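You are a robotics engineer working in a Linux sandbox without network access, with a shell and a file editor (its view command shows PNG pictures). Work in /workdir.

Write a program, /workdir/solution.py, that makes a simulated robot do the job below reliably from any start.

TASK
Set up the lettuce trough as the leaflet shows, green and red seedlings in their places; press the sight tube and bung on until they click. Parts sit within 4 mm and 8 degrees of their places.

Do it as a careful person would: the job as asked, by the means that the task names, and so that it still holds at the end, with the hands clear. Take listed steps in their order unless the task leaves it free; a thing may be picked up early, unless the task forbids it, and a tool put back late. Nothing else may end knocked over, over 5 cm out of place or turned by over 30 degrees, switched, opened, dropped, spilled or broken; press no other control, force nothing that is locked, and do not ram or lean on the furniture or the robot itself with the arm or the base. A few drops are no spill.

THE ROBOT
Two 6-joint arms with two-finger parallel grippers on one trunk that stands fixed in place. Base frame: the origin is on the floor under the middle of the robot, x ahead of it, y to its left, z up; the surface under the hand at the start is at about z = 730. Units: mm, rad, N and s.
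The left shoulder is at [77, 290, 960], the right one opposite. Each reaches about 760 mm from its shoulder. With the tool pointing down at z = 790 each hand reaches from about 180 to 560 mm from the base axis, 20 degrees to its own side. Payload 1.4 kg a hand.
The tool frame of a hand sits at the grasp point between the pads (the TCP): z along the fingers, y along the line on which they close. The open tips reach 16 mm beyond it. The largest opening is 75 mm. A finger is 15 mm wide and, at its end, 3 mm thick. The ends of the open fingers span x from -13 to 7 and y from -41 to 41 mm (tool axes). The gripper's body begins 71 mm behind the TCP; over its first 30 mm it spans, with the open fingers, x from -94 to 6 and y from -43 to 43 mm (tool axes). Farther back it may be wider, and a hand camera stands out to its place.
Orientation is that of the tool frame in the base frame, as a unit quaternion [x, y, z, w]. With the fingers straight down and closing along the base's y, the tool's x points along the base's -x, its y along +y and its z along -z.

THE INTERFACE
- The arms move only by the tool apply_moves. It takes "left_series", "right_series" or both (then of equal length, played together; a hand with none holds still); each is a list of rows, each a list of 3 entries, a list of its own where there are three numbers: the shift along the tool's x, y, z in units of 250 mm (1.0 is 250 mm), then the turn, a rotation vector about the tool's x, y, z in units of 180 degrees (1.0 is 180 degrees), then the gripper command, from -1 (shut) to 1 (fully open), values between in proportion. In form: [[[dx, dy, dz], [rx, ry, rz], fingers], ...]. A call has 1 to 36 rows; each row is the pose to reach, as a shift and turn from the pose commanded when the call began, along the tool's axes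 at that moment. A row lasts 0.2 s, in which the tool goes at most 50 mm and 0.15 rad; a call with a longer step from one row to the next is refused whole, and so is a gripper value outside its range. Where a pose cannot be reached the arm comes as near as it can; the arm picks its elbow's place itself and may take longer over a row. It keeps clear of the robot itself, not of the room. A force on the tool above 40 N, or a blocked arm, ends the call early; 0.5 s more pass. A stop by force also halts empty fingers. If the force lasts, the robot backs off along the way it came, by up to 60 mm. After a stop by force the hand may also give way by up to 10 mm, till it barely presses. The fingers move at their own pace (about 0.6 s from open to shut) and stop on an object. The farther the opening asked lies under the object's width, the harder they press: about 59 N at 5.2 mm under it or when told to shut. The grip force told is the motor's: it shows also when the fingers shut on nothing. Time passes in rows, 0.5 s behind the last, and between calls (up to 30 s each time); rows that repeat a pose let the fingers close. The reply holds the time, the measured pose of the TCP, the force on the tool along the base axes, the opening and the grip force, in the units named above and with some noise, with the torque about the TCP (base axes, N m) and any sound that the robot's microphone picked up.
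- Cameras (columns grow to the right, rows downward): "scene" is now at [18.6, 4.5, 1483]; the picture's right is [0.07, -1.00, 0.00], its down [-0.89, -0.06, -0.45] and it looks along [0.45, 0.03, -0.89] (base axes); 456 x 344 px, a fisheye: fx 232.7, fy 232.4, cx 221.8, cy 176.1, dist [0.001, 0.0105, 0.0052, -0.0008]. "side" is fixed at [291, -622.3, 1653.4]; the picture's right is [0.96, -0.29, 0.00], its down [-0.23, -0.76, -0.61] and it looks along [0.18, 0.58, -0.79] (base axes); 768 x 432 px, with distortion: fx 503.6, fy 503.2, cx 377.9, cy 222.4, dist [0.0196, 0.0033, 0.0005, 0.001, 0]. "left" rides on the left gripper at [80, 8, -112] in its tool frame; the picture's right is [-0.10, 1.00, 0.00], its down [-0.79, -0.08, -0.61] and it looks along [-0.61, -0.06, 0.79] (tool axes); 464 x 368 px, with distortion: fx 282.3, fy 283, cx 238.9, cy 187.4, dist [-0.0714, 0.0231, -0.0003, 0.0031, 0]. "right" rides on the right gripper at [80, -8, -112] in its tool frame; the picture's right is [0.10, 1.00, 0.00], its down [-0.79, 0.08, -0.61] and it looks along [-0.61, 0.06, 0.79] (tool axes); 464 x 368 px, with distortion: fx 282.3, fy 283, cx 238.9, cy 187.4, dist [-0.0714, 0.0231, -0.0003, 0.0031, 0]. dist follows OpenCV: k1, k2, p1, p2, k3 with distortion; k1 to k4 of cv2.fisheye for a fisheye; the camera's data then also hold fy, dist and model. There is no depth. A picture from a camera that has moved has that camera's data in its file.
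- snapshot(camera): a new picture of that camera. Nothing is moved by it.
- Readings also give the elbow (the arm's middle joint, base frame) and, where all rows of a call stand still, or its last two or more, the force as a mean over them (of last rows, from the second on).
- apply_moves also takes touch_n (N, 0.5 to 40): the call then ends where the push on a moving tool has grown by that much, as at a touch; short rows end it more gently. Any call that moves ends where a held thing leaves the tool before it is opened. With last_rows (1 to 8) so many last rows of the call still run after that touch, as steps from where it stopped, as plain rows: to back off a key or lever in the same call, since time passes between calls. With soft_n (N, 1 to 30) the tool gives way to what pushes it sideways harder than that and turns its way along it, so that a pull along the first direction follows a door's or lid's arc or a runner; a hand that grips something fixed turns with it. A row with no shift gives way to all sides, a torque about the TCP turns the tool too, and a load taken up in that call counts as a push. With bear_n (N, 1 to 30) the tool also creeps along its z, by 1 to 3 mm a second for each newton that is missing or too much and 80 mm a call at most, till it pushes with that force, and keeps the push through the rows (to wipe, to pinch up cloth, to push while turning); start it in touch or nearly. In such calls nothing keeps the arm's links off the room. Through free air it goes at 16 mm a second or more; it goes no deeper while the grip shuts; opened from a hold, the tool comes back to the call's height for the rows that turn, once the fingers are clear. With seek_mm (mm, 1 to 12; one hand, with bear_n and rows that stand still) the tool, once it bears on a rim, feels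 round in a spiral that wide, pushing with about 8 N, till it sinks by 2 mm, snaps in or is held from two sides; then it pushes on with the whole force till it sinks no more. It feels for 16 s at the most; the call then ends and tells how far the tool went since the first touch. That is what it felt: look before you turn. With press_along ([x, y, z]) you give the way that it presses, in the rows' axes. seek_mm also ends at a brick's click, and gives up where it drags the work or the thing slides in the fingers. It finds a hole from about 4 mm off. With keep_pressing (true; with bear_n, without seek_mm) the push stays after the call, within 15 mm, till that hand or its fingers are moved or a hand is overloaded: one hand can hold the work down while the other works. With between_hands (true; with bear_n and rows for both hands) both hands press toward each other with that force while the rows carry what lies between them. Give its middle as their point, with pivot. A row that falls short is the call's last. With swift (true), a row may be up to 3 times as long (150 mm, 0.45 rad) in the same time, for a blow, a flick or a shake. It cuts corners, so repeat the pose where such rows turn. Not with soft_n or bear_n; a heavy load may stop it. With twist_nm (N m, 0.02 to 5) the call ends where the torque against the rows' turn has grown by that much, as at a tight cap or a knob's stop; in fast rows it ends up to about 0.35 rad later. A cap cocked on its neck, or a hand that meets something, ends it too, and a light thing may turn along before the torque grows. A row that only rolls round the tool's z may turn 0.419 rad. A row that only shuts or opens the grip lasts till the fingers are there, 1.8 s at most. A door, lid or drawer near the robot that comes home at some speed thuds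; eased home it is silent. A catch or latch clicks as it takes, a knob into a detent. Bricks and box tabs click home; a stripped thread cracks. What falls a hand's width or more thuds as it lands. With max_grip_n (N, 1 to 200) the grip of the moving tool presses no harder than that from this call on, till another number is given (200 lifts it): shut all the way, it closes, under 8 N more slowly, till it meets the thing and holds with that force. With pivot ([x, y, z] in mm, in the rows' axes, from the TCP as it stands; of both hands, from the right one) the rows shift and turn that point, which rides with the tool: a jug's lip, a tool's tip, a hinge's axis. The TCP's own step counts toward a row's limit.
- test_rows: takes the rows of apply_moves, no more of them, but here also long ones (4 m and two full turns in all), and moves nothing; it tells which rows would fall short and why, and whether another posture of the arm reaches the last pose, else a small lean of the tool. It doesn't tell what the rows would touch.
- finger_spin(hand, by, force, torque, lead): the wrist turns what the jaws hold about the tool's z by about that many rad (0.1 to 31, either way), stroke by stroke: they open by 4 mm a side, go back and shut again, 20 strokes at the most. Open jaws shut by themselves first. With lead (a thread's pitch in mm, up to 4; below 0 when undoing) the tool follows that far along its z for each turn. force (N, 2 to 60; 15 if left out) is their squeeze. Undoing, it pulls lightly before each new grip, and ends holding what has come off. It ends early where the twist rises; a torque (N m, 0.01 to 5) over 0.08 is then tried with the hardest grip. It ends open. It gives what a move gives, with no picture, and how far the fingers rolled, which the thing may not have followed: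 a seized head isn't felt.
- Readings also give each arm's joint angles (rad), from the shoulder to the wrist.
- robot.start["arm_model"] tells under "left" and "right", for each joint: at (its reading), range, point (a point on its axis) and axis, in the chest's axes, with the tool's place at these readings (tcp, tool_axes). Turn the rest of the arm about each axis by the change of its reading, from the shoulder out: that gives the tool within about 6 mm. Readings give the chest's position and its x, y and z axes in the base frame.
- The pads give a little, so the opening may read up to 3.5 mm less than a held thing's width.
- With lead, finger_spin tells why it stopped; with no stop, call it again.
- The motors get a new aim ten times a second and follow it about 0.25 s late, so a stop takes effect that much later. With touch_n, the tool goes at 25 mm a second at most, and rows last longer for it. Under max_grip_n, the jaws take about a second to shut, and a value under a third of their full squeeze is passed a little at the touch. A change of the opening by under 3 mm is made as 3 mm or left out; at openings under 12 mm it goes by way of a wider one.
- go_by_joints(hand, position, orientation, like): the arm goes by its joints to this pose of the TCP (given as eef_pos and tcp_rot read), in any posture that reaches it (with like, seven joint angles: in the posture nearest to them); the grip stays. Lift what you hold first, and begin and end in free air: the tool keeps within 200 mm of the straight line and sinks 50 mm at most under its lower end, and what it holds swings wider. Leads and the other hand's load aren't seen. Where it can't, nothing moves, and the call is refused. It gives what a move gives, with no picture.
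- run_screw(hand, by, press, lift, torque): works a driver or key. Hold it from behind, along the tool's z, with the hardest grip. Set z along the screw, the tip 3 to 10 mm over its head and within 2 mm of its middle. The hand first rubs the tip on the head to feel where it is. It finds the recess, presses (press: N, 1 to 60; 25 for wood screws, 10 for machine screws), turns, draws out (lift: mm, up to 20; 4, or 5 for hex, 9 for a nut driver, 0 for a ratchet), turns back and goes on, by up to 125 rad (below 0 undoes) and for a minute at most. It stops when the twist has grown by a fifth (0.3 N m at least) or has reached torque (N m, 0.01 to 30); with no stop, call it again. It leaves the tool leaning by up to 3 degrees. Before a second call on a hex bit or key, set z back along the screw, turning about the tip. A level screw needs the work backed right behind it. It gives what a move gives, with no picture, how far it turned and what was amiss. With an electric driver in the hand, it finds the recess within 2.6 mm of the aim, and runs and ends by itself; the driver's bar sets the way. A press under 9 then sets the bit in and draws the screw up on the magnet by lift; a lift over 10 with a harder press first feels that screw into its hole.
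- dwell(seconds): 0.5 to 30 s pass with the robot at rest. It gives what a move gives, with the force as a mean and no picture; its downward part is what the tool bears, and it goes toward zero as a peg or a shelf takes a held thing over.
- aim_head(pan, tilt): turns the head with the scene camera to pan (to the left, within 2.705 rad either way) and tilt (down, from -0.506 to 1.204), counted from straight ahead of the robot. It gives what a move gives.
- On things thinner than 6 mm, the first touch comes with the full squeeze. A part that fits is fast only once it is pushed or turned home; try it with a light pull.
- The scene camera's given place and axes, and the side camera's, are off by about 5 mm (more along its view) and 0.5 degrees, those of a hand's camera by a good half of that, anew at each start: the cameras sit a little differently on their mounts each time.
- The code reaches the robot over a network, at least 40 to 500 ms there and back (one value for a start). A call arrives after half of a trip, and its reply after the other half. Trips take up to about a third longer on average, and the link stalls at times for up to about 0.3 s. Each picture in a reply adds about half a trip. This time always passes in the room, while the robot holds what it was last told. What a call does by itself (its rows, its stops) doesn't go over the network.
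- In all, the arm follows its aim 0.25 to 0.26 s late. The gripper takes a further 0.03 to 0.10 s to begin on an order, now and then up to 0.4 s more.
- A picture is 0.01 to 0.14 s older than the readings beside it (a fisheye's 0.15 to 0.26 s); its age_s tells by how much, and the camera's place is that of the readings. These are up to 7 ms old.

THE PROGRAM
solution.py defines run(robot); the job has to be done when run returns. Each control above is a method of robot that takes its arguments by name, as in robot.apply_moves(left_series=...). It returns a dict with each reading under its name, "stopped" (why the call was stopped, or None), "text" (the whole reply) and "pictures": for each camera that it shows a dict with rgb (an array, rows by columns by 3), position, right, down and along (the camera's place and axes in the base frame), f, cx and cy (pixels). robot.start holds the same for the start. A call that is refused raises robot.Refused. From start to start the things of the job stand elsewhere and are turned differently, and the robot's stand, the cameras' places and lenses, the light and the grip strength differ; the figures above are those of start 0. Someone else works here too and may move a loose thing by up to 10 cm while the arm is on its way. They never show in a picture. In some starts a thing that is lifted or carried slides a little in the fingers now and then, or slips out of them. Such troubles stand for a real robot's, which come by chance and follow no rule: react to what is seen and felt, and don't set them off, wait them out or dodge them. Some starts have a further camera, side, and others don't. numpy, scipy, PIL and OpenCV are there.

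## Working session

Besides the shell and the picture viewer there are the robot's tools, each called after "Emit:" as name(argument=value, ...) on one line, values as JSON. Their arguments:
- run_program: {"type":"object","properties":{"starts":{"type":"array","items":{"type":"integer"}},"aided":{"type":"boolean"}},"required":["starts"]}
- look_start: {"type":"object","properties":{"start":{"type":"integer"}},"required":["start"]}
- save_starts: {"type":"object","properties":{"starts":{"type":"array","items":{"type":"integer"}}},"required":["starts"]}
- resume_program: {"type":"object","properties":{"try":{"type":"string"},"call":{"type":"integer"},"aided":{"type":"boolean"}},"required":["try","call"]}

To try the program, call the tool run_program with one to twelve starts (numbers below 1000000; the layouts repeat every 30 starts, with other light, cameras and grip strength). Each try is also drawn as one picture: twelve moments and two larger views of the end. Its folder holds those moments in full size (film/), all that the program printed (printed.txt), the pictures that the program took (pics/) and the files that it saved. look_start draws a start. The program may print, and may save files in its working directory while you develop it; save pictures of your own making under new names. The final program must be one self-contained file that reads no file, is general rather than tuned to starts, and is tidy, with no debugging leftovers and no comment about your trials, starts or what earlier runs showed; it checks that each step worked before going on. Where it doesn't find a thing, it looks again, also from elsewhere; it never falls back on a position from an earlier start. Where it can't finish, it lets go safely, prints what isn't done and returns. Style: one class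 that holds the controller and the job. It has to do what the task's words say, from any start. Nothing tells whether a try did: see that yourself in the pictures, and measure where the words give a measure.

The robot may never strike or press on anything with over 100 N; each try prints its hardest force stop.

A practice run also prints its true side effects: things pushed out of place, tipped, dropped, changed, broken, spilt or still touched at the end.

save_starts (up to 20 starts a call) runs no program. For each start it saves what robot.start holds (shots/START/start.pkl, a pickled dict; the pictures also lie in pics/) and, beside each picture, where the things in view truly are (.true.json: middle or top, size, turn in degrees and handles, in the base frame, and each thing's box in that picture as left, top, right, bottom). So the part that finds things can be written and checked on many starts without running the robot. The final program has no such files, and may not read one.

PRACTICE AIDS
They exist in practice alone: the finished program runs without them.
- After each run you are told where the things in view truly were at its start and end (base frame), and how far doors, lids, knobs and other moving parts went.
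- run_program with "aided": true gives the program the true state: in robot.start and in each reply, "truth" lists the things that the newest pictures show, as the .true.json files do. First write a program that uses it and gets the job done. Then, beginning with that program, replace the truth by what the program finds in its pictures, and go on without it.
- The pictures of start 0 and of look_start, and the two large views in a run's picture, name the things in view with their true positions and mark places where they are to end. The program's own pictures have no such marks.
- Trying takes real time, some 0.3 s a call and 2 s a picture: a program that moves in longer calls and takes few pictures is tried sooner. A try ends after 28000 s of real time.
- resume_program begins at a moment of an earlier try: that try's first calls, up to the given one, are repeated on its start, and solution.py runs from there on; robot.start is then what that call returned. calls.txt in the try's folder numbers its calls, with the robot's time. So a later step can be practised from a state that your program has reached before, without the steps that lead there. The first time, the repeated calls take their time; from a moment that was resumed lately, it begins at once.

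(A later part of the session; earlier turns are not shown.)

```bash
cd /workdir; cat dev/src/35_look.py dev/src/40_move.py
```

```text
    def family(self, thing):
        """The thing and all that rides on it."""
        riders = [other for other in self.things if other.parent is thing and not other.lost]
        return [thing] + [member for rider in riders for member in self.family(rider)]

    def evidence(self, parts, thing):
        """How many edge points of a thing and its riders were looked for, and the share that was found."""
        parts = [part for part in parts if part.body in self.family(thing)]
        count = sum(len(part.matched) for part in parts)
        return count, sum(part.match * len(part.matched) for part in parts) / max(count, 1)

    def refit(self, view, thing, needed):
        """Looks for a thing near where it should be; keeps the result only if that share of its outline fits."""
        saved = self.state.copy(), self.spread.copy()
        if thing.parent.side:
            self.loosen(thing, [3, 0.5, 3, 0.02, 0.15, 0.03], inverse(thing.base))
        elif self.fallen(thing):
            level = inverse(self.place(thing)) @ pose(carry(self.place(thing), thing.form.solids[0].centre))
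            self.loosen(thing, [5, 5, 1, 0.02, 0.02, 0.12] if thing.parent is self.table else [5, 5, 4, 0.1, 0.1, 0.12], level)
        elif thing.parent is self.table:
            self.loosen(thing, [6, 6, 0, 0, 0, 0.03 if thing.form.rims else 0])
        else:
            self.loosen(thing, [3, 3, 3, 0.02, 0.02, 0.02])
        parts = self.align(view, self.family(thing))
        count, match = self.evidence(parts, thing)
        if count < 8 or match < needed:
            self.state, self.spread = saved
            return False
        view.parts = [part for part in view.parts if part.body not in self.family(thing)] + parts
        return True

    def sight_fingers(self, view):
        """Finds out how a hand's camera sits on its mount, from the outlines of both open fingers."""
        arm, saved = view.camera.parent, (self.state.copy(), self.spread.copy())
        matches = [part.match for part in self.align(view, arm.fingers)]
        arm.sighted = sum(matches) > 1.5 and min(matches) > 0.6
        if not arm.sighted:
            self.state, self.spread = saved

    def look(self, camera):
        """Takes a picture and corrects all estimates; a thing that it shows to be gone is marked as lost."""
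        view, arm = self.take(camera), camera.parent
        bodies = self.known()
        if arm and not arm.sighted and not arm.held:
            self.sight_fingers(view)
        if arm and arm.sighted and arm.width > 70:
            bodies += arm.fingers
        saved = self.state.copy(), self.spread.copy()
        view.parts = self.align(view, bodies)
        self.learn_light(view)
        doubtful = [part for part in view.parts if part.body.kind not in ("mat", "finger") and self.doubts(view, part.body)]
        if doubtful:
            self.state, self.spread = saved
            aside = [member for part in doubtful for member in self.family(part.body)]
            view.parts = [part for part in view.parts if part.body in aside]
            view.parts += self.align(view, [body for body in bodies if body not in aside])
        for part in doubtful:
            thing = part.body
            count, match = self.evidence(view.parts, thing)
            if not thing.seated and self.doubts(view, thing) and not self.refit(view, thing, max(match + 0.15, 0.6)):
                fits = np.nan_to_num(self.colour_match(view, thing.form, part.edges, self.place(thing))[0])
                if np.mean(part.matched | (fits > 0.4)) < 0.4 and match < 0.35 and count >= (60 if thing.form.rims else 20):
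                    thing.lost, thing.sought = True, False
        for part in view.parts:
            if part.body.kind == "seedling" and part.match > 0.7:
                self.read_leaves(view, part.body)
        return view

    def doubts(self, view, thing):
        count, match = self.evidence(view.parts, thing)
        return count >= 10 and match < 0.55

    def shown(self, view, thing):
        """Whether the picture shows the thing where it is thought to be."""
        count, match = self.evidence(view.parts, thing)
        return count >= 8 and match >= 0.55

    def leaf_colours(self, view, seedling):
        """How well each colour fits where a seedling's leaves should be; nothing if they are out of sight."""
        points = carry(self.place(seedling), lattice((-5, 0, 5), (-5, 0, 5), (56, 61, 66)))
        points = points[self.in_sight(view, points, self.screens(view), [seedling])]
        if len(points) < 12 or view.camera.mat_tone is None:
            return {}
        return {colour: likeness(self.tones(view, points), leaf).mean() for colour, leaf in LEAVES.items()}

    def read_leaves(self, view, seedling):
        for colour, fit in self.leaf_colours(view, seedling).items():
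            seedling.votes[colour] += fit

    def support(self, point):
        """What a part would rest on at this point, and the point on top of that."""
        for body, height in ((self.lid, PLATE_TOP), (self.trough, FLOOR_HEIGHT), (self.table, 0)):
            place = self.place(body)
            if body is self.table or not body.lost and (abs(carry(inverse(place), point)[:2]) < [82, 152]).all():
                return body, np.r_[point[:2], place[2, 3] + height]

    def tinted(self, view, kind, cells):
        """The cells in which something unknown has this kind's colour."""
        steps, screens = np.arange(-20, 21, 4), self.screens(view)
        patch, found = lattice(steps, steps, [PARTS[kind].radius]), []
        for cell in cells:
            points = cell + patch[likeness(self.tones(view, cell + patch), self.shapes[kind].solids[0].colour) > 0.4]
            if len(points) >= 4 and self.in_sight(view, points, screens).sum() >= 4:
                found.append(cell)
        return found

    def spot_large(self, view):
        """Searches the head's picture for mat, trough and lid where they are lost."""
        for thing in (self.mat, self.trough, self.lid):
            if thing.lost:
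                starts = [self.place(self.table) @ pose(point, rot([0, 0, angle]))
                          for point in lattice((330, 450, 570, 690), (-120, 0, 120), [0])
                          for angle in np.radians(np.arange(-30, 31, 3))]
                for score, place in self.sweep(view, thing.kind, starts, 60, 5)[:3]:
                    if thing.lost and score > 0.45:
                        self.adopt(view, thing, self.table, place)
        self.learn_light(view)

    def spot_parts(self, view, wanted):
        """Searches a picture for lost parts. Only a hand's camera shows enough to tell those that have fallen over."""
        close = view.camera is not self.head
        cells = [point for body, point in map(self.support, lattice(range(320, 780, 40), range(-560, 580, 40), [0]))
                 if (close or body is self.table)
                 and framed(view.picture, carry(inverse(self.place(view.camera)), point + [0, 0, 20]), -10)]
        for kind in ("seedling", "cup", "bung", "float", "tube"):
            missing, part, form = [thing for thing in wanted if thing.kind == kind and thing.lost], PARTS[kind], self.shapes[kind]
            if not missing or view.camera.mat_tone is None:
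                continue
            starts = [resting(form, cell, 0, 0) for cell in cells]
            if close and part.lying:
                starts += [resting(form, cell, yaw, part.lying) for cell in self.tinted(view, kind, cells)
                           for yaw in np.radians(np.arange(0, 360, 15))]
            core = np.array([[*form.solids[0].centre, part.radius - 5]])
            for score, place in self.sweep(view, kind, starts, 21, 2)[:40]:
                if missing and score > 0.5 and self.clearance(self.obstacles(), core, place) > 0:
                    missing.sort(key=lambda thing: apart(self.place(thing), place)[0])
                    if self.adopt(view, missing[0], self.support(carry(place, core[0, :3]))[0], place):
                        missing.pop(0)

    def adopt(self, view, thing, support, place):
        """Takes a lost thing to rest at this place if its outline bears that out."""
        before = thing.parent, self.place(thing)
        if support is self.table and lean(place) < 0.1:
            place = raised(place, self.place(self.table)[2, 3] - place[2, 3])
        self.assume(thing, support, place, [0] * 6)
        thing.lost, thing.votes = False, dict.fromkeys(LEAVES, 0.0)
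        leafless = thing.kind == "seedling" and self.fallen(thing) and \
            max(self.leaf_colours(view, thing).values(), default=1) < 0.1
        if leafless or not self.refit(view, thing, 0.7):
            self.assume(thing, *before, [0] * 6)
            thing.lost = True
        elif thing.kind == "seedling":
            self.read_leaves(view, thing)
        return not thing.lost

    # ---- Moving

    def note(self, reply):
        self.reading = reply
        self.snapped |= any(line.startswith("heard") and ("snap" in line or "click" in line)
                            for line in reply["text"].splitlines())
        for arm in (self.left, self.right):
            axes = Rotation.from_quat(reply[arm.side + "_tcp_rot"]).as_matrix()
            rough = np.array(reply[arm.side + "_joint angles"])[JOINTS]
            arm.joints = backward(arm, pose(reply[arm.side + "_eef_pos"], axes), rough)[0]
            arm.width, arm.squeeze = reply[arm.side + "_gripper_width"], reply[arm.side + "_grasp_force"]

    def send(self, arm, commands, **options):
        """Runs through commanded tool poses, one a row where the steps allow. False if the call was stopped."""
        poses = []
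        for start, end in zip([arm.command] + commands, commands):
            distance, angle = apart(start, end)
            count = 1 + int(max(distance / 48, angle / 0.145))
            poses += [between(start, end, (k + 1) / count) for k in range(count)]
        while poses:
            steps = [inverse(arm.command) @ place for place in poses[:36]]
            rows = [[(step[:3, 3] / 250).tolist(), (rotvec(step[:3, :3]) / np.pi).tolist(),
                     2 * arm.opening / WIDEST - 1] for step in steps]
            self.note(self.robot.apply_moves(**{arm.side + "_series": rows}, **options))
            if self.reading["stopped"]:
                for either in (self.left, self.right):
                    either.command = forward(either, either.joints)[0]
                return False
            arm.command, poses = poses[len(steps) - 1], poses[36:]
        return True

    def joints_for(self, arm, place, near):
        """The readings at which the hand truly is at this place, or None where it doesn't reach."""
        goal = inverse(self.foot(arm)) @ place @ inverse(nudge(self.state[arm.tool_errors]))
        true, miss = backward(arm, goal, near)
        joints = true - (self.joint_terms(arm, near, np.zeros(6)) * self.state[arm.joint_errors]).sum(0)
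        joints = true - (self.joint_terms(arm, joints, np.zeros(6)) * self.state[arm.joint_errors]).sum(0)
        inside = (joints > arm.lowest + 0.05).all() and (joints < arm.highest - 0.05).all()
        return joints if miss < 0.5 and inside and joints[2] > STRAIGHTEST_ELBOW else None

    def tool_at(self, arm, joints):
        """Where the hand truly is at these readings."""
        true = joints + (self.joint_terms(arm, joints, np.zeros(6)) * self.state[arm.joint_errors]).sum(0)
        return self.foot(arm) @ forward(arm, true)[0] @ nudge(self.state[arm.tool_errors])

    def within_reach(self, arm, place, near):
        """This place, drawn toward the shoulder as far as it takes to reach it, and the joints for it."""
        inward = pose(4 * unit((arm.points[1] - place[:3, 3]) * [1, 1, 0]))
        for _ in range(40):
            joints = self.joints_for(arm, place, near)
            if joints is not None:
                return place, joints
            place = inward @ place
        raise RuntimeError(f"the {arm.side} hand can't reach {place[:3, 3].round()}")

    def follow(self, arm, path, push=None, **options):
        """Moves through joint readings. The commands lead by what friction takes, and ease off at the end.

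        A push (N) is a force that the hand keeps up on the way; without one, the lags are learnt from the result.
        """
        anchor, lead, stroke, idle, commands = arm.joints, np.zeros(6), np.zeros(6), np.zeros(6), []
        middle, half = arm.lag.mean(0), (arm.lag[1] - arm.lag[0]) / 2
        force = np.array([0, 0, PARTS[arm.held.kind].weight if arm.held else 0]) + (0 if push is None else push)
        for joints in path:
            step = np.where(abs(joints - anchor) > 0.002, joints - anchor, 0)
            stroke = np.where((step != 0) & (step * lead <= 0), 0, stroke) + abs(step)
            anchor, lead, idle = anchor + step, np.where(step != 0, np.sign(step), lead), np.where(step != 0, 0, idle + 1)
            tool, points, axes = forward(arm, joints)
            rest = joints + middle + np.cross(axes, carry(tool, FINGERTIP) - points) @ force / STIFFNESS
            commands.append(rest + lead * half)
        arm.way = np.where(lead == 0, arm.way, lead)
        if not self.send(arm, [forward(arm, joints)[0] for joints in commands + commands[-1:] * 2 + [rest]], **options):
            return False
        if push is None:
            clean, slots = (stroke > 0.9 * RUN_UP) & (idle < 2), ((lead > 0).astype(int), np.arange(6))
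            arm.strokes[slots] += clean
            arm.lag[slots] += clean * np.clip(path[-1] - arm.joints, -0.015, 0.015) / np.minimum(arm.strokes[slots] + 3, 12)
        return True

    def settle(self, arm, goal):
        """Comes down on a place exactly: each joint that has to move ends on a stroke too long to stick in."""
        height = np.clip(self.place(arm)[2, 3] - goal[2, 3], 14, 70)
        above = self.within_reach(arm, raised(goal, height), arm.joints)[1]
        end = self.within_reach(arm, goal, arm.joints)[1]
        sinks, backlash = abs(end - above) > 0.004, self.state[arm.joint_errors[3]]
        way = np.sign(np.where(sinks, end - above, end - arm.joints))
        right = ~sinks & (abs(end - arm.way * backlash - arm.joints) < 0.0012)
        end = np.where(right, arm.joints, end - way * backlash)
        start = np.where(right, end, end - way * np.maximum(abs(end - above), RUN_UP))
        path = [(arm.joints + start) / 2, start, start] + list(np.linspace(start, end, 3 + int(height / 14))[1:])
        return self.follow(arm, path)

    def slide(self, arm, goal, pace=12.0, push=None):
        """Moves the hand straight to a place, by pace (mm) a row."""
        start, path = self.place(arm), [arm.joints]
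        count = 1 + int(apart(start, goal)[0] / pace)
        for k in range(count):
            path.append(self.within_reach(arm, between(start, goal, (k + 1) / count), path[-1])[1])
        way = np.where(abs(path[-1] - arm.joints) > 0.004, np.sign(path[-1] - arm.joints), arm.way)
        return self.follow(arm, [joints - way * self.state[arm.joint_errors[3]] for joints in path[1:]], push)

    def obstacles(self, spared=None):
        return [(inverse(self.place(thing)), piece) for thing in self.known()
                if thing is not spared and not thing.parent.side for piece in thing.form.solids if not piece.hollow]

    def clearance(self, obstacles, balls, place):
        """The least gap between balls that ride with the hand and the table or the obstacles."""
        points = carry(place, balls[:, :3])
        gap = (points[:, 2] - balls[:, 3]).min() - self.place(self.table)[2, 3]
        for into, piece in obstacles:
            local = carry(into, points)
            near = np.linalg.norm(local - piece.centre, axis=1) - balls[:, 3] < piece.radius + 25
            if near.any():
                gaps = (local[near] @ piece.planes[:, :3].T + piece.planes[:, 3]).max(1) - balls[near, 3]
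                gap = min(gap, gaps.min())
        return gap

    def route(self, arm, goal, margin):
        """Joints for a way up, across at the lowest height that is clear of everything, and down to goal."""
        start, obstacles, balls = self.place(arm), self.obstacles(), hand_cloud(max(arm.opening, arm.width))
        balls[:, 3] = np.maximum(balls[:, 3], 0)
        if arm.held:
            points = lattice(np.linspace(-82, 82, 15), np.linspace(-152, 152, 27), [0]) if arm.held is self.lid \
                else np.vstack([piece.points[::2] for piece in arm.held.form.solids])
            balls = np.vstack([balls, np.c_[carry(inverse(start) @ self.place(arm.held), points), np.zeros(len(points))]])
        for level in min(start[2, 3], goal[2, 3]) + np.arange(0, 200, 10):
            rise, fall = (self.climb(arm, place, near, level) for place, near in ((start, arm.joints), (goal, MID_POSTURE)))
            ends = [self.tool_at(arm, joints[-1]) for joints in (rise, fall)]
            distance, angle = apart(*ends)
            count = 3 + int(max(distance / 26, angle / 0.08, abs(fall[-1] - rise[-1]).max() / 0.11))
            across = [rise[-1] + (fall[-1] - rise[-1]) * (1 - np.cos(phase)) / 2 for phase in np.linspace(0, np.pi, count)]
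            if all(self.clearance(obstacles, balls, self.tool_at(arm, joints)) > margin for joints in across):
                break
        return rise[1:] + across + fall[::-1]

    def climb(self, arm, place, near, level):
        """Joints from a place straight up to a level."""
        height, path = max(level - place[2, 3], 0), [near]
        for up in np.linspace(0, height, 2 + int(height / 20)):
            path.append(self.within_reach(arm, raised(place, up), path[-1])[1])
        return path[1:]

    def travel(self, arm, goal):
        """Goes to a place; after a stop, by a higher way. It ends early where the part in the hand is gone."""
        for margin in (30, 40, 55, 55):
            if self.follow(arm, self.route(arm, goal, margin)) or arm.held and not self.grips(arm, PARTS[arm.held.kind]):
                return
        raise RuntimeError(f"the way of the {arm.side} hand is blocked")

    def set_fingers(self, arm, opening, grip=200):
        arm.opening = opening
        return self.send(arm, [arm.command] * 2, max_grip_n=grip)

    def bearing(self, arm, point):
        return np.arctan2(*(point[:2] - arm.points[0, :2])[::-1])

    def viewpoint(self, arm, point, distance, slope, yaw=None):
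        """The place of the hand from which its camera sees a point just below the fingertips."""
        axes = hand_axes(self.bearing(arm, point) if yaw is None else yaw, 1.1 - slope)
        return pose(point - axes @ (arm.camera.base[:3, 3] + distance * np.array([-0.45, 0, 0.89])), axes)

    def rest_place(self, arm):
        return pose([260, arm.sign * 450, self.place(self.table)[2, 3] + 240], hand_axes(0, 0))

    def park(self, arm):
        if apart(self.place(arm), self.rest_place(arm))[0] > 60:
            self.travel(arm, self.rest_place(arm))

    def wake(self):
        """Takes both hands out of the head's view; going by joints also makes their commanded poses known."""
        for arm in (self.left, self.right):
            arm.command = self.rest_place(arm)
            self.note(self.robot.go_by_joints(hand=arm.side, position=arm.command[:3, 3].tolist(),
                                              orientation=Rotation.from_matrix(arm.command[:3, :3]).as_quat().tolist()))
            self.look(arm.camera)
        self.note(self.robot.aim_head(pan=0, tilt=0.95))
```

```bash
cd /workdir; cat dev/src/50_job.py
```

```text
    # ---- Finding, taking and placing

    def search(self, kind):
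        """Looks for the trough, this kind of part and all that is newly lost: with the head, then with the hands."""
        wanted = [thing for thing in self.things if thing.lost and (thing.kind in (kind, "trough") or not thing.sought)]
        if not wanted:
            return
        for arm in (self.left, self.right):
            self.park(arm)
        self.spot(self.look(self.head))
        for ahead, aside in ((30, 300), (130, 270), (-40, 400), (0, 120)):
            for arm in (self.left, self.right):
                if any(thing.lost for thing in wanted) and not self.trough.lost and not arm.held:
                    arm.opening = WIDEST
                    point = self.place(self.trough)[:3, 3] + [ahead, arm.sign * aside, 0]
                    self.travel(arm, self.viewpoint(arm, point, 340, 0.85))
                    self.spot(self.look(arm.camera))
                    if aside < 200:
                        self.park(arm)
        for thing in wanted:
            thing.sought = True

    def holds(self, arm, kind, place, tilt):
        """Places of the hand that hold a part standing at this place, the most natural first."""
        point = carry(place, [0, 0, PARTS[kind].bite])
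        yaws = [heading(place)] if kind == "lid" else self.bearing(arm, point) + TURNS
        return [pose(point - hand_axes(yaw, tilt) @ FINGERTIP, hand_axes(yaw, tilt)) for yaw in yaws]

    def roomiest(self, arm, places, opening, obstacles, lift):
        """Of the places that the hand reaches, also lifted, the one with most room and a bent elbow: (merit, place)."""
        best, balls = (-100, None), hand_cloud(opening)
        for rank, place in enumerate(places):
            merit = min(self.clearance(obstacles, balls, place), 14) - 0.6 * rank
            if merit > best[0]:
                joints = [self.joints_for(arm, raised(place, up), MID_POSTURE) for up in (0, lift)]
                if joints[0] is not None and joints[1] is not None:
                    merit -= 12 * max(EASY_ELBOW - joints[0][2], 0)
                    best = max(best, (merit, place), key=lambda pair: pair[0])
        return best

    def plan_hold(self, arm, thing, seat):
        """The place of the hand, in the part's frame, that suits both where it stands and its seat."""
        part, obstacles, best = PARTS[thing.kind], self.obstacles(thing), (-12, None)
        for tilt in np.radians(np.arange(20, 61, 3)):
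            cost = 6 * tilt + 40 * max(tilt - 0.8, 0)
            merit, hold = self.roomiest(arm, self.holds(arm, thing.kind, self.place(thing), tilt),
                                        min(part.width + 24, WIDEST), obstacles, part.hover)
            if merit - cost > best[0]:
                merit = min(merit, self.roomiest(arm, self.holds(arm, thing.kind, seat, tilt),
                                                 part.width + 10, obstacles, 50)[0])
                if merit - cost > best[0]:
                    best = merit - cost, inverse(self.place(thing)) @ hold
        return best[1]

    def offset(self, arm, goal):
        """How far the hand is from goal: ahead, sideways and up."""
        return rot([0, 0, -heading(goal)]) @ (self.place(arm)[:3, 3] - goal[:3, 3])

    def close_in(self, arm, thing, hold, cameras):
        """Brings the open fingers round a part, looking on the way. False if it isn't where it was thought to be."""
        part, planned = PARTS[thing.kind], self.place(thing)
        narrow = arm.opening - part.width < 16
        self.travel(arm, raised(planned @ hold, part.hover))
        for ease in np.arange(0, 2, 0.2):
            views = [self.look(camera) for camera in cameras]
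            if not any(self.shown(view, thing) for view in views) or apart(planned, self.place(thing))[0] > 15:
                thing.lost, thing.sought = thing.lost or apart(planned, self.place(thing))[0] < 15, False
                self.spot(views[-1])
                return False
            goal = self.place(thing) @ hold
            ahead, aside, up = self.offset(arm, goal)
            if max(abs(ahead) - 3, abs(aside) - 3.5, abs(up) - part.play) < ease:
                return True
            if not narrow:
                self.settle(arm, goal)
            elif up < 12 or up > 35 and abs(aside) < 1.2 + ease / 2:
                self.slide(arm, goal)
            else:
                self.settle(arm, raised(goal, part.hover))
        return False

    def grips(self, arm, part):
        return arm.squeeze > 1 and max(part.width - 6, 2) < arm.width < part.width + 4

    def grip(self, arm, part):
        """Closes the fingers on a part; on a soft one from just outside, by the shortest stroke that they make."""
        if part.grip:
            self.set_fingers(arm, 0, part.grip)
        else:
            self.set_fingers(arm, part.width + 0.8)
            for _ in range(2):
                if not self.grips(arm, part):
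                    self.set_fingers(arm, arm.width - 2.5)
        return self.grips(arm, part)

    def fetch(self, arm, thing, hold, cameras, colour):
        """Takes a part and lifts it a little. False if it isn't in the hand after that."""
        part = PARTS[thing.kind]
        opening = arm.opening = min(part.width + 24, WIDEST)
        if not self.close_in(arm, thing, hold, cameras) or colour not in (None, self.colour_of(thing)):
            return False
        if not self.grip(arm, part):
            self.set_fingers(arm, opening)
            return False
        hand, place = self.place(arm), self.place(thing)
        aside = (inverse(hand) @ place @ [0, 0, part.bite, 1])[1]
        place = pose(-aside * hand[:3, 1]) @ place
        self.assume(thing, arm, place, [1.2, 0.5, 1.2, 0.012, 0.03, 0.012], inverse(place) @ hand)
        arm.held, arm.hold = thing, hold
        self.slide(arm, raised(hand, 30), 8, np.zeros(3) if thing is self.lid else None)
        return self.still_held(arm, cameras)

    def still_held(self, arm, cameras):
        thing = arm.held
        for camera in cameras:
            self.look(camera)
        if self.grips(arm, PARTS[thing.kind]) and not thing.lost:
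            return True
        self.assume(thing, self.table, self.place(thing), [0] * 6)
        thing.lost, thing.sought, arm.held = True, False, None
        return False

    def hand_for(self, arm, seat, yaw=None):
        """The place of the hand that puts what it holds on seat; a round part is turned so that the hand has that yaw.

        A part that has come to lean in the fingers is righted as far as the arm's reach allows.
        """
        hold = inverse(self.place(arm.held)) @ self.place(arm)
        turned = seat @ pose(axes=rot([0, 0, 0 if yaw is None else yaw - heading(seat @ hold)]))
        places = [turned @ pose(axes=between(np.eye(4), arm.hold @ inverse(hold), share)[:3, :3]) @ hold
                  for share in (0, 0.25, 0.5, 0.75, 1)]
        return next((place for place in places if self.joints_for(arm, place, MID_POSTURE) is not None), places[0])

    def choose_yaw(self, arm, place):
        yaws = self.bearing(arm, place[:3, 3]) + TURNS
        places = [self.hand_for(arm, place, yaw) for yaw in yaws]
        best = self.roomiest(arm, places, arm.width + 10, self.obstacles(), 40)[1]
        return heading(places[0] if best is None else best)

    def seat_place(self, seat, height=0.0):
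        return self.place(seat.parent) @ pose(seat.spot + [0, 0, height])

    def misfit(self, thing, seat):
        """How far a part's foot is beside and above its seat, and how much it leans."""
        there = inverse(self.seat_place(seat)) @ self.place(thing)
        return np.hypot(*there[:2, 3]), there[2, 3], lean(there)

    def rub_in(self, arm, seat, yaw):
        """Spirals the held part in on its seat under a light push, so that it drops in where it fits."""
        height, path = self.misfit(arm.held, seat)[1] - 1, [arm.joints]
        for share in np.linspace(0, 1, 33):
            reach, angle = 5.5 * min(0.5 + 8 * share, 1.1 * (1 - share)), 8 * np.pi * share
            place = self.seat_place(seat, height) @ pose([reach * np.cos(angle), reach * np.sin(angle), 0])
            path.append(self.within_reach(arm, self.hand_for(arm, place, yaw), path[-1])[1])
        self.follow(arm, path[1:], np.array([0, 0, -2.0]))

    def lower(self, arm, seat, yaw, cameras):
        """Lines the held part up and lowers it into its opening. False if it doesn't get in, or fell."""
        part, last, tries = PARTS[seat.kind], None, 0
        for _ in range(14):
            if not self.still_held(arm, cameras) or self.trough.lost:
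                return False
            beside, above, _ = self.misfit(arm.held, seat)
            # A part that is let go above its seat is held so that the fingertips stay clear of the opening.
            bite = carry(inverse(self.place(arm.held)) @ self.place(arm), FINGERTIP)[2]
            release = part.release and part.release + part.bite - bite
            if beside < 5 and -5 < above - release < part.drop:
                return True
            inside = beside < 5 and above < part.entry - 3.5
            if last == "down" and not part.release and above < part.entry + 4:
                last = "rub"
                self.rub_in(arm, seat, yaw)
            elif inside and (last, seat.kind) != ("rub", "lid") or last in (None, "over") and \
                    beside < part.tolerance + 0.3 * tries and above < part.entry + 16:
                last, tries = "down", 0
                self.slide(arm, self.hand_for(arm, self.seat_place(seat, release), yaw), 7, np.zeros(3))
            else:
                last, tries = "over", tries + 1
                self.settle(arm, self.hand_for(arm, self.seat_place(seat, part.entry + 7), yaw))
        return False

    def press_home(self, arm):
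        """Pushes the held part straight down, harder and harder, till it clicks."""
        joints, force, self.snapped = arm.joints, 0, False
        tool, points, axes = forward(arm, joints)
        give = np.cross(axes, carry(tool, FINGERTIP) - points) @ [0, 0, -1] / STIFFNESS
        for forces in PRESSES:
            force = forces[-1] * self.send(arm, [forward(arm, joints + give * force)[0] for force in forces])
            if self.snapped or not force:
                break
        if force:
            self.send(arm, [forward(arm, joints + give * force)[0] for force in np.linspace(force, 0, 6)[1:]])
        return self.snapped

    def let_go(self, arm, parent, place, sigmas):
        """Opens the fingers and lifts the hand clear; the part is then expected at this place, riding on parent."""
        thing, part, arm.held = arm.held, PARTS[arm.held.kind], None
        self.set_fingers(arm, min(arm.width + 14, WIDEST), part.grip or 200)
        self.assume(thing, parent, place, sigmas)
        self.slide(arm, raised(self.place(arm), part.height - part.bite + 18))
        arm.opening = min(part.width + 30, WIDEST)

    def put_back(self, arm, place, cameras):
        """Stands the held part on the table where it came from."""
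        yaw = None if arm.held is self.lid else self.choose_yaw(arm, place)
        self.travel(arm, self.hand_for(arm, raised(place, 25), yaw))
        if self.still_held(arm, cameras):
            self.slide(arm, self.hand_for(arm, raised(place, -3), yaw), 7, np.zeros(3))
            self.let_go(arm, self.table, place, [3, 3, 0, 0, 0, 0.02])

    # ---- The job

    def colour_of(self, thing):
        return max(thing.votes, key=thing.votes.get)

    def choose_part(self, seat):
        """A loose part for this seat, with an arm and a hold for it; the parts nearest to the robot come first."""
        loose = [thing for thing in self.all_of(seat.kind) if not thing.lost and not thing.seated]
        loose.sort(key=lambda thing: (seat.colour not in (None, self.colour_of(thing)),
                                      self.misfit(thing, seat)[0] > 30, np.hypot(*self.place(thing)[:2, 3])))
        for thing in loose:
            for arm in [self.left, self.right] if self.place(thing)[1, 3] > -100 else [self.right, self.left]:
                hold = self.plan_hold(arm, thing, self.seat_place(seat, PARTS[seat.kind].release))
                if hold is not None:
                    return thing, arm, hold
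        return None, None, None

    def sits_well(self, thing, seat, cameras):
        """Looks whether a part that was let go is in its seat. Of a planted seedling only the leaves show."""
        if seat.colour:
            thing.form = self.shapes["planted"]
        views = [self.look(camera) for camera in cameras]
        if seat.colour:
            return self.leaf_colours(views[0], thing).get(seat.colour, 1) > 0.15
        beside, above, tilt = self.misfit(thing, seat)
        return not thing.lost and max(beside, abs(above)) < 5 and tilt < 0.13

    def install(self, seat):
        """One attempt at a step of the leaflet."""
        thing, arm, hold = self.choose_part(seat)
        if thing is None:
            return
        part, other, cameras = PARTS[seat.kind], self.left if arm is self.right else self.right, [arm.camera]
        if thing is self.lid:
            other.opening, cameras = WIDEST, [other.camera, arm.camera]
            corner = carry(self.place(self.trough), [20, other.sign * 110, 70])
            self.travel(other, self.viewpoint(other, corner, 280, 0.6, -0.7 * other.sign))
        else:
            self.park(other)
        origin = self.place(thing)
        if not self.fetch(arm, thing, hold, cameras, seat.colour):
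            return
        for _ in range(3):
            if self.trough.lost:
                self.search("trough")
            yaw = None if thing is self.lid else self.choose_yaw(arm, self.seat_place(seat, part.release))
            self.travel(arm, self.hand_for(arm, self.seat_place(seat, max(part.entry + 12, 30)), yaw))
            if self.lower(arm, seat, yaw, cameras) and (seat.kind not in ("bung", "tube") or self.press_home(arm)):
                sigmas = [0.7, 0.7, 1, 0.004, 0.004, 0.004] if thing is self.lid else [1, 1, 1, 0.02, 0.02, 0]
                self.let_go(arm, seat.parent, self.seat_place(seat), sigmas)
                if self.sits_well(thing, seat, cameras):
                    seat.thing, thing.seated = thing, True
                elif seat.colour:
                    thing.form, thing.lost, thing.sought = self.shapes["seedling"], True, False
            if not arm.held:
                return
        self.put_back(arm, origin, cameras)

    def run(self):
        self.wake()
        for seat in self.seats:
            for _ in range(5):
                if seat.thing is None:
                    self.search(seat.kind)
                    self.install(seat)
            if seat.thing is None:
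                print("not done:", seat.kind)
                if seat.kind in ("float", "lid", "cup"):
                    break
        for arm in (self.left, self.right):
            self.park(arm)
```

```bash
cd /workdir; cat dev/wrap.py dev/stub.py dev/ed.py dev/x_drop.py dev/replay.py dev/pl.sh dev/ov.py; diff dev/bak/src_041/35_look.py dev/src/35_look.py
```

```text
"""development wrapper: logging, overlays, truth comparison"""
import sys,time,pickle,os,traceback
import sol
from sol import *
from PIL import Image
np.set_printoptions(precision=1,suppress=True,linewidth=200)
NAMES={'lettuce trough':'trough','level float':'float','trough lid':'lid','net cup':'cup','sight tube':'tube','filler bung':'bung'}
class Spy:
    def __init__(s,robot,log): s._r=robot;s._log=log;s.start=robot.start;s.Refused=robot.Refused;s.n=0;s.truth=None
    def __getattr__(s,name):
        f=getattr(s._r,name)
        def g(**kw):
            r=f(**kw);s.n+=1;s._log.append((name,kw,r))
            if 'truth' in r: s.truth=r['truth']
            if name!='snapshot':
                t=[l for l in r['text'].split('\n') if not l.startswith(('left','right','chest','head','time','stops so','truth'))]
                if t: print('   #',s.n,'TEXT',t)
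            return r
        return g
def overlay(j,v,sc=1.5):
    im=cv2.resize(v.picture['rgb'],None,fx=sc,fy=sc,interpolation=cv2.INTER_CUBIC)
    for p in getattr(v,'parts',[]):
        px,n=j.draw(v,j.place(p.body),p.edges)
        for u,m in zip(px,p.matched):
            if np.abs(u).max()<2000: cv2.circle(im,tuple((((u+.5)*sc-.5)*16).astype(int)),13,(255,255,0) if m else (255,0,255),-1,cv2.LINE_AA,4)
    return im if v.camera.name=='scene' else im[::-1,::-1]
class Mixin:
    quiet=False
    def setup(s):
        os.makedirs('ov',exist_ok=True);s.t0=time.time()
    def say(s,*a): print('#%d t%.0f'%(s.robot.n,s.reading['time']),*a)
    def look(s,camera):
        b0=s.place(camera);before=[t for t in s.things if t.lost]
        v=super().look(camera);b1=s.place(camera)
        Image.fromarray(overlay(s,v)).save('ov/%03d.jpg'%s.robot.n,quality=88)
        s.say('look',camera.name,'jump',(b1-b0)[:3,3],'%.1f'%np.degrees(apart(b0,b1)[1]),' '.join(f'{p.body.kind[:4]}{len(p.matched)}:{p.match:.2f}' for p in v.parts if p.match<.8 or p.body.parent.side),*['LOST '+t.kind for t in s.things if t.lost and all(t is not b for b in before)],s.compare(v))
        return v
    def compare(s,v):
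        T=s.robot.truth
        if not T: return ''
        T=T['things'] if isinstance(T,dict) else T
        tr=[t for t in T if t['name']=='lettuce trough']
        if tr: s.ref=pose(np.array(tr[0]['centre'])-[0,0,34],rot([0,0,np.radians(tr[0]['yaw']+90)]))
        if not hasattr(s,'ref') or s.trough.lost: return ''
        out=''
        for th in s.things:
            if th.parent is s.table and th is not getattr(s,'focus',None) or th.lost or th.parent is not s.table and not th.parent.side and th is not getattr(s,'focus',None): continue
            c=carry(inverse(s.place(s.trough))@s.place(th),[0,0,{'cup':22.5}.get(th.kind,PARTS[th.kind].height/2)])
            m=[(carry(inverse(s.ref),t['centre']),t) for t in T if NAMES.get(t['name'],'seedling' if 'seedling' in t['name'] else '')==th.kind]
            if m:
                b,t=min(m,key=lambda a:np.linalg.norm(a[0]-c));out+=f' | {th.kind} true {b} tilt {t["tilt"]} err {c-b} lean {np.degrees(lean(s.place(th))):.1f}'
        return out
    def adopt(s,view,thing,place):
        r=super().adopt(view,thing,place);s.say('adopt',thing.kind,place[:3,3],r);return r
    def settle(s,arm,goal,*a,**k):
        r=super().settle(arm,goal,*a,**k);s.say('settle',arm.side,'off',s.offset(arm,goal),'ang %.1f'%np.degrees(apart(s.place(arm),goal)[1]),'lag',(arm.lag*1000).round().astype(int).tolist());return r
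    def slide(s,arm,goal,*a,**k):
        r=super().slide(arm,goal,*a,**k);s.say('slide',arm.side,'off',s.offset(arm,goal),'F',s.reading[arm.side+'_wrist_force'],'w',arm.width);return r
    def travel(s,arm,goal,*a,**k):
        r=super().travel(arm,goal,*a,**k);s.say('travel',arm.side,goal[:3,3],'off',s.offset(arm,goal),'w',arm.width);return r
    def set_fingers(s,arm,*a,**k):
        r=super().set_fingers(arm,*a,**k);s.say('fingers',a,'w',arm.width,'f',s.reading[arm.side+'_grasp_force']);return r
    def plan_hold(s,arm,thing,*a,**k):
        s.focus=thing;h=super().plan_hold(arm,thing,*a,**k)
        if h is None: s.say('PLAN',thing.kind,None)
        else: M=s.place(thing)@h;s.say('PLAN',thing.kind,s.place(thing)[:3,3],'yaw %.0f tilt %.0f room %.0f'%(np.degrees(heading(M)),180-np.degrees(lean(M)),s.clearance(s.obstacles(thing),hand_cloud(min(75,PARTS[thing.kind].width+24)),M)),'real %.0f'%(time.time()-s.t0))
        return h
    def misfit(s,thing,seat):
        r=super().misfit(thing,seat)
        if getattr(s,'mute',0): return r
        there=inverse(s.seat_place(seat))@s.place(thing);s.say('misfit',thing.kind,there[:3,3],'lean %.1f'%np.degrees(r[2]),'yaw %.1f'%np.degrees(heading(there)) if thing.kind=='lid' else '');return r
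    def leaf_colours(s,view,t):
        r=super().leaf_colours(view,t)
        if t.form is s.shapes['planted']: s.say('leaves',{k:round(float(v),2) for k,v in r.items()})
        return r
    def choose_part(s,seat):
        s.mute=True;r=super().choose_part(seat);s.mute=False;return r
    def rub_in(s,*a):
        s.mute=True;super().rub_in(*a);s.mute=False;s.say('rubbed')
    def install(s,seat):
        k=[i for i,x in enumerate(s.seats) if x is seat][0];s.say('==== STEP',k,seat.kind,seat.colour,seat.spot);mark(s,'s%02d_%03d'%(k,s.robot.n))
        super().install(seat);s.say('==== END',k,'OK' if seat.thing else 'FAILED')
    def store(s,name='state.pkl'):
        d={k:v for k,v in vars(s).items() if k!='robot'};pickle.dump(d,open(name,'wb'))
class Job(Mixin,TroughJob): pass
def launch(robot,script,state=None):
    log=[];spy=Spy(robot,log);real=sys.stdout;sys.stdout=open('trace.txt','w',buffering=1)
    if state:
        j=Job.__new__(Job);vars(j).update(pickle.load(open(state,'rb')));j.robot=spy;spy.n=j.calls
    else: j=Job(spy)
    j.setup()
    try: script(j)
    except Exception: traceback.print_exc(file=sys.stdout)
    if spy.truth:
        try: spy.snapshot(camera='scene');print('SUM',verdict(spy.truth))
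        except Exception: traceback.print_exc(file=sys.stdout)
    pickle.dump(dict(start=dict(robot.start),log=log),open('log.pkl','wb'))
    sys.stdout=real
    print(*[l[:150] for l in open('trace.txt') if 'not done' in l or 'Error' in l or 'SUM' in l][-8:],'real %.0f sim %.0f calls %d'%(time.time()-j.t0,j.reading['time'],spy.n))
def mark(j,name):
    j.calls=j.robot.n;j.store(name+'.pkl');print('MARK',name,'call',j.calls)

def verdict(T):
    by=lambda w:[t for t in T if w in t['name']]
    lid,tr=by('lid')[0],by('lettuce trough')[0];yaw=np.radians((lid['yaw']+tr['yaw'])/2+90)
    ref=inverse(pose(np.array(lid['centre'])-[0,0,16],rot([0,0,yaw])));out=[]
    for w,spots,z in (('float',[SPIGOT],-13),('cup',CUP_HOLES,-2),('red',CUP_HOLES[::2],18),('green',CUP_HOLES[1::2],18),('tube',[SPIGOT],34),('bung',[FILL_HOLE],14)):
        e=[min(np.linalg.norm(carry(ref,t['centre'])-[*p,z]) for p in spots) for t in by(w)]
        if e: out.append('%s%d %.1f/%d'%(w,len(e),max(e),max(t['tilt'] for t in by(w))))
    return 'lid %.1f/%d '%(np.linalg.norm(np.array(lid['centre'])-tr['centre']-[0,0,43]),lid['tilt'])+' '.join(out)
import sys
sys.path.insert(0,'/workdir/dev')
from wrap import *
def run(robot): launch(robot,lambda j:j.run())
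import glob
def sub(a,b,count=1):
    fs=[f for f in glob.glob('/workdir/dev/src/*.py') if a in open(f).read()]
    assert len(fs)==1,(len(fs),a[:80])
    s=open(fs[0]).read();assert count is None or s.count(a)==count,(s.count(a),a[:80])
    open(fs[0],'w').write(s.replace(a,b))
def method(name,text):
    """replace a whole method (or add after the marker)"""
    import re
    for f in glob.glob('/workdir/dev/src/*.py'):
        s=open(f).read();m=re.search(r'^    def %s\(.*?(?=^    def |^    # ----|^def |\Z)'%name,s,re.S|re.M)
        if m: open(f,'w').write(s[:m.start()]+(text.strip('\n')+'\n\n' if text else '')+s[m.end():]);return
    raise KeyError(name)
def build():
    src=''.join(open(f).read() for f in sorted(glob.glob('/workdir/dev/src/*.py')))
    open('/workdir/dev/sol.py','w').write(src);compile(src,'sol','exec')
from wrap import *
def script(j):
    j.wake();j.search('float');rng=np.random.default_rng(int(abs(j.reading['left_wrist_force'][0]*1e3+j.state[5]*1e6))%100000)
    out=[]
    for kind in ('bung','tube','cup','seedling','float','cup','seedling'):
        loose=[t for t in j.all_of(kind) if not t.lost];rng.shuffle(loose)
        seat=[s for s in j.seats if s.kind==kind][0]
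        for thing in loose:
            arm=j.left if j.place(thing)[1,3]>-100 else j.right
            part=PARTS[kind];hold=None
            for tilt in np.radians([30,36,42]):
                m,h=j.roomiest(arm,j.holds(arm,kind,j.place(thing),tilt),part.width+24,j.obstacles(thing),part.hover)
                if m>3 and hold is None: hold=inverse(j.place(thing))@h
            if hold is not None: break
        else: continue
        if not j.fetch(arm,thing,hold,[arm.camera],None): continue
        j.slide(arm,raised(j.place(arm),rng.uniform(50,105)),20)
        start=arm.command;way=np.array([rng.uniform(12,30),-arm.sign*rng.uniform(0,14),-rng.uniform(0,15)])
        if j.place(arm)[0,3]>600: way[0]=rng.uniform(-15,8)
        rows=[]
        for k in range(1,4):
            st=inverse(start)@pose(way*k)@start
            rows.append([(st[:3,3]/250).tolist(),[0,0,0],2*arm.opening/WIDEST-1 if k<2 else 1])
        j.note(j.robot.apply_moves(**{arm.side+'_series':rows}))
        arm.command=pose(way*3)@start
        if j.reading['stopped']:
            for a in (j.left,j.right): a.command=forward(a,a.joints)[0]
        before=j.place(thing);arm.opening=WIDEST;arm.held=None;j.assume(thing,j.table,before,[0]*6);thing.lost=True
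        j.robot.dwell(seconds=2);j.park(arm);j.look(j.head)
        T=[t for t in j.robot.truth if kind in t['name']]
        print('DROP',kind,j.robot.n,before[:3,3],[(t['centre'],t['tilt'],t['yaw']) for t in sorted(T,key=lambda t:np.linalg.norm(t['centre'][:2]-before[:2,3])-1000*(t['tilt']>5))[:2] if t['tilt']>5 or len(T)==1] or 'upright?')
        mark(j,'d_%s_%03d'%(kind,j.robot.n))
import glob,pickle,sys
from wrap import *
class Replay:
    class Refused(Exception): pass
    def __init__(s,n):
        s.dir=glob.glob(f'/workdir/runs/{n}*')[0];d=pickle.load(open(s.dir+'/log.pkl','rb'));s.start=d['start'];s.log=d['log'];s.k=0
    def __getattr__(s,name):
        def g(**kw):
            n,k,r=s.log[s.k];s.k+=1
            assert n==name,(n,name,s.k);return r
        return g

def load(state,fresh=True):
    j=Job.__new__(Job);vars(j).update(pickle.load(open(glob.glob('/workdir/runs/'+state+'*')[0],'rb')))
    if fresh:
        j.shapes=kit_shapes()
        for t in j.things: t.form=j.shapes[t.kind]
    return j
#!/bin/bash
# pl.sh RUNDIRPREFIX from to
f=$(ls /workdir/runs/$1*/trace.txt)
awk -v a=$2 -v b=$3 '{if (match($0,/# ?[0-9]+/)) {n=substr($0,RSTART+1,RLENGTH-1)+0}; if (n>=a && n<=b && $1!="MARK") print}' $f | sed -e 's/ lag \[\[.*//' -e 's/ t[0-9]* / /' -e 's/  */ /g' | cut -c1-${4:-210}
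import sys,glob,numpy as np
from PIL import Image
from mont import montage
run=glob.glob(f'/workdir/runs/{sys.argv[1]}*')[0]
fs=sorted(glob.glob(run+'/ov/*.jpg'));a=sys.argv[2]
if '-' in a: lo,hi=map(int,a.split('-'));fs=[f for f in fs if lo<=int(f[-7:-4])<=hi]
else: fs=[f for f in fs if int(f[-7:-4]) in list(map(int,a.split(',')))]
fs=fs[:12];cols=2 if len(fs)<=4 else 3 if len(fs)<=9 else 4;sc={2:1,3:.8,4:.62}[cols]
ims=[Image.open(f) for f in fs];ims=[np.array(i.resize((int(i.width*sc),int(i.height*sc)),Image.LANCZOS)) for i in ims]
montage(ims,cols,'/tmp/a.png',[f[-7:-4] for f in fs])
16a17,19
>         elif self.fallen(thing):
>             level = inverse(self.place(thing)) @ pose(carry(self.place(thing), thing.form.solids[0].centre))
>             self.loosen(thing, [5, 5, 1, 0.02, 0.02, 0.12] if thing.parent is self.table else [5, 5, 4, 0.1, 0.1, 0.12], level)
87,98c90,105
<     def is_free(self, kind, place):
<         """Whether a part could stand here, given where the others are."""
<         for thing in self.things:
<             if not thing.lost and thing is not self.mat:
<                 x, y, z = carry(inverse(self.place(thing)), place[:3, 3])
<                 if thing.form.rims:
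<                     gap = np.hypot(max(abs(x) - 80, 0), max(abs(y) - 150, 0))
<                 else:
<                     gap = np.hypot(x, y) - PARTS[thing.kind].radius
<                 if abs(z) < 30 and gap < PARTS[kind].radius - 4:
<                     return False
<         return True
---
>     def support(self, point):
>         """What a part would rest on at this point, and the point on top of that."""
>         for body, height in ((self.lid, PLATE_TOP), (self.trough, FLOOR_HEIGHT), (self.table, 0)):
>             place = self.place(body)
>             if body is self.table or not body.lost and (abs(carry(inverse(place), point)[:2]) < [82, 152]).all():
>                 return body, np.r_[point[:2], place[2, 3] + height]
> 
>     def tinted(self, view, kind, cells):
>         """The cells in which something unknown has this kind's colour."""
>         steps, screens = np.arange(-20, 21, 4), self.screens(view)
>         patch, found = lattice(steps, steps, [PARTS[kind].radius]), []
>         for cell in cells:
>             points = cell + patch[likeness(self.tones(view, cell + patch), self.shapes[kind].solids[0].colour) > 0.4]
>             if len(points) >= 4 and self.in_sight(view, points, screens).sum() >= 4:
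>                 found.append(cell)
>         return found
100,101c107,108
<     def spot(self, view):
<         """Searches a picture for everything that is lost."""
---
>     def spot_large(self, view):
>         """Searches the head's picture for mat, trough and lid where they are lost."""
103,105c110,112
<             if thing.lost and view.camera is self.head:
<                 z = self.place(self.table)[2, 3]
<                 starts = [pose(point, rot([0, 0, angle])) for point in lattice((330, 450, 570, 690), (-120, 0, 120), [z])
---
>             if thing.lost:
>                 starts = [self.place(self.table) @ pose(point, rot([0, 0, angle]))
>                           for point in lattice((330, 450, 570, 690), (-120, 0, 120), [0])
109,111c116
<                         self.adopt(view, thing, place)
<         if self.mat.lost or self.trough.lost:
<             return
---
>                         self.adopt(view, thing, self.table, place)
113,114c118,124
<         cells = lattice(range(320, 780, 40), range(-560, 580, 40), [self.place(self.table)[2, 3]])
<         cells = cells[framed(view.picture, carry(inverse(self.place(view.camera)), cells + [0, 0, 20]), -10)]
---
> 
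>     def spot_parts(self, view, wanted):
>         """Searches a picture for lost parts. Only a hand's camera shows enough to tell those that have fallen over."""
>         close = view.camera is not self.head
>         cells = [point for body, point in map(self.support, lattice(range(320, 780, 40), range(-560, 580, 40), [0]))
>                  if (close or body is self.table)
>                  and framed(view.picture, carry(inverse(self.place(view.camera)), point + [0, 0, 20]), -10)]
116,118c126,135
<             missing = [thing for thing in self.all_of(kind) if thing.lost]
<             for score, place in self.sweep(view, kind, map(pose, cells), 21, 2) if missing else []:
<                 if missing and score > 0.5 and self.is_free(kind, place):
---
>             missing, part, form = [thing for thing in wanted if thing.kind == kind and thing.lost], PARTS[kind], self.shapes[kind]
>             if not missing or view.camera.mat_tone is None:
>                 continue
>             starts = [resting(form, cell, 0, 0) for cell in cells]
>             if close and part.lying:
>                 starts += [resting(form, cell, yaw, part.lying) for cell in self.tinted(view, kind, cells)
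>                            for yaw in np.radians(np.arange(0, 360, 15))]
>             core = np.array([[*form.solids[0].centre, part.radius - 5]])
>             for score, place in self.sweep(view, kind, starts, 21, 2)[:40]:
>                 if missing and score > 0.5 and self.clearance(self.obstacles(), core, place) > 0:
120c137
<                     if self.adopt(view, missing[0], place):
---
>                     if self.adopt(view, missing[0], self.support(carry(place, core[0, :3]))[0], place):
123,124c140,141
<     def adopt(self, view, thing, place):
<         """Takes a lost thing to stand at this place if its outline bears that out."""
---
>     def adopt(self, view, thing, support, place):
>         """Takes a lost thing to rest at this place if its outline bears that out."""
126c143,145
<         self.assume(thing, self.table, raised(place, self.place(self.table)[2, 3] - place[2, 3]), [0] * 6)
---
>         if support is self.table and lean(place) < 0.1:
>             place = raised(place, self.place(self.table)[2, 3] - place[2, 3])
>         self.assume(thing, support, place, [0] * 6)
128c147,149
<         if not self.refit(view, thing, 0.7):
---
>         leafless = thing.kind == "seedling" and self.fallen(thing) and \
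>             max(self.leaf_colours(view, thing).values(), default=1) < 0.1
>         if leafless or not self.refit(view, thing, 0.7):
```

```bash
cd /workdir; cat dev/bak/src_041/*.py > solution.py; printf '\n\ndef run(robot):\n    TroughJob(robot).run()\n' >> solution.py; tail -25 solution.py; python3 -c "import solution"; cp solution.py dev/bak/solution_v1.py
```

```text
                if self.sits_well(thing, seat, cameras):
                    seat.thing, thing.seated = thing, True
                elif seat.colour:
                    thing.form, thing.lost, thing.sought = self.shapes["seedling"], True, False
            if not arm.held:
                return
        self.put_back(arm, origin, cameras)

    def run(self):
        self.wake()
        for seat in self.seats:
            for _ in range(5):
                if seat.thing is None:
                    self.search(seat.kind)
                    self.install(seat)
            if seat.thing is None:
                print("not done:", seat.kind)
                if seat.kind in ("float", "lid", "cup"):
                    break
        for arm in (self.left, self.right):
            self.park(arm)


def run(robot):
    TroughJob(robot).run()
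```

Emit:
run_program(starts=[100,101])

```text
start 100: the program ran to its end; ended at 513 s after 284 calls; force stops 0; side effects: none; picture: runs/043_start100/film.png
truly, at the start (base frame, mm): lettuce trough middle [473.0, 32.0, 773.0], turned -90.0 degrees; level float middle [631.0, -203.0, 783.0], turned -90.0 degrees; trough lid middle [647.0, 32.0, 755.0], turned -90.0 degrees; net cup middle [450.0, 267.0, 761.0], turned -90.0 degrees; green lettuce seedling middle [451.0, -278.0, 777.0], turned -90.0 degrees; net cup middle [450.0, 342.0, 761.0], turned -90.0 degrees; red lettuce seedling middle [451.0, -203.0, 777.0], turned -40.0 degrees; net cup middle [450.0, 417.0, 761.0], turned -90.0 degrees; green lettuce seedling middle [531.0, -278.0, 777.0], turned 10.0 degrees; net cup middle [530.0, 267.0, 761.0], turned -90.0 degrees; red lettuce seedling middle [451.0, -353.0, 777.0], turned 60.0 degrees; net cup middle [530.0, 342.0, 761.0], turned -90.0 degrees; green lettuce seedling middle [531.0, -353.0, 777.0], turned 110.0 degrees; net cup middle [530.0, 417.0, 761.0], turned -90.0 degrees; red lettuce seedling middle [531.0, -203.0, 777.0], turned 160.0 degrees; sight tube middle [631.0, -278.0, 762.0], turned -90.0 degrees
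truly, at the end (base frame, mm): lettuce trough middle [473.0, 32.0, 773.0], turned -90.0 degrees; level float middle [504.0, -85.0, 787.0], turned -75.0 degrees; trough lid middle [472.0, 32.0, 816.0], turned -90.0 degrees; net cup middle [517.0, -16.0, 798.0], turned -143.0 degrees; green lettuce seedling middle [517.0, 61.0, 818.0], turned -55.0 degrees; net cup middle [517.0, 61.0, 798.0], turned -135.0 degrees; red lettuce seedling middle [517.0, 139.0, 818.0], turned -11.0 degrees; net cup middle [427.0, -17.0, 798.0], turned -144.0 degrees; green lettuce seedling middle [431.0, 141.0, 818.0], turned 57.0 degrees; net cup middle [516.0, 140.0, 798.0], turned -117.0 degrees; red lettuce seedling middle [430.0, 62.0, 818.0], turned 111.0 degrees; net cup middle [428.0, 62.0, 798.0], turned -140.0 degrees; green lettuce seedling middle [428.0, -18.0, 818.0], turned 154.0 degrees; net cup middle [429.0, 140.0, 798.0], turned -126.0 degrees; red lettuce seedling middle [517.0, -15.0, 818.0], turned 180.0 degrees; sight tube middle [502.0, -86.0, 834.0], turned -67.0 degrees

start 101: the program ran to its end; ended at 624 s after 287 calls; force stops 0; side effects: none; picture: runs/043_start101/film.png
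truly, at the start (base frame, mm): lettuce trough middle [476.0, 36.0, 773.0], turned -92.0 degrees; level float middle [627.0, -204.0, 783.0], turned -92.0 degrees; trough lid middle [650.0, 31.0, 755.0], turned -92.0 degrees; net cup middle [460.0, 271.0, 761.0], turned -92.0 degrees; green lettuce seedling middle [445.0, -274.0, 777.0], turned -92.0 degrees; net cup middle [462.0, 346.0, 761.0], turned -92.0 degrees; red lettuce seedling middle [447.0, -199.0, 777.0], turned -42.0 degrees; net cup middle [464.0, 421.0, 761.0], turned -92.0 degrees; green lettuce seedling middle [525.0, -276.0, 777.0], turned 8.0 degrees; net cup middle [540.0, 269.0, 761.0], turned -92.0 degrees; red lettuce seedling middle [443.0, -349.0, 777.0], turned 58.0 degrees; net cup middle [542.0, 344.0, 761.0], turned -92.0 degrees; green lettuce seedling middle [523.0, -351.0, 777.0], turned 108.0 degrees; net cup middle [544.0, 419.0, 761.0], turned -92.0 degrees; red lettuce seedling middle [527.0, -201.0, 777.0], turned 158.0 degrees; sight tube middle [625.0, -279.0, 762.0], turned -92.0 degrees
truly, at the end (base frame, mm): lettuce trough middle [476.0, 36.0, 773.0], turned -92.0 degrees; level float middle [502.0, -83.0, 787.0], turned -76.0 degrees; trough lid middle [475.0, 35.0, 816.0], turned -92.0 degrees; net cup middle [518.0, -15.0, 798.0], turned -144.0 degrees; green lettuce seedling middle [518.0, 65.0, 818.0], turned -62.0 degrees; net cup middle [520.0, 65.0, 798.0], turned -148.0 degrees; red lettuce seedling middle [520.0, 142.0, 818.0], turned -13.0 degrees; net cup middle [430.0, -10.0, 798.0], turned -146.0 degrees; green lettuce seedling middle [435.0, 146.0, 818.0], turned 58.0 degrees; net cup middle [522.0, 143.0, 798.0], turned -142.0 degrees; red lettuce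 seedling middle [518.0, -13.0, 818.0], turned 97.0 degrees; net cup middle [431.0, 67.0, 798.0], turned -151.0 degrees; green lettuce seedling middle [430.0, -10.0, 818.0], turned 152.0 degrees; net cup middle [434.0, 145.0, 798.0], turned -127.0 degrees; red lettuce seedling middle [433.0, 68.0, 818.0], turned -170.0 degrees; sight tube middle [502.0, -83.0, 834.0], turned -68.0 degrees
```

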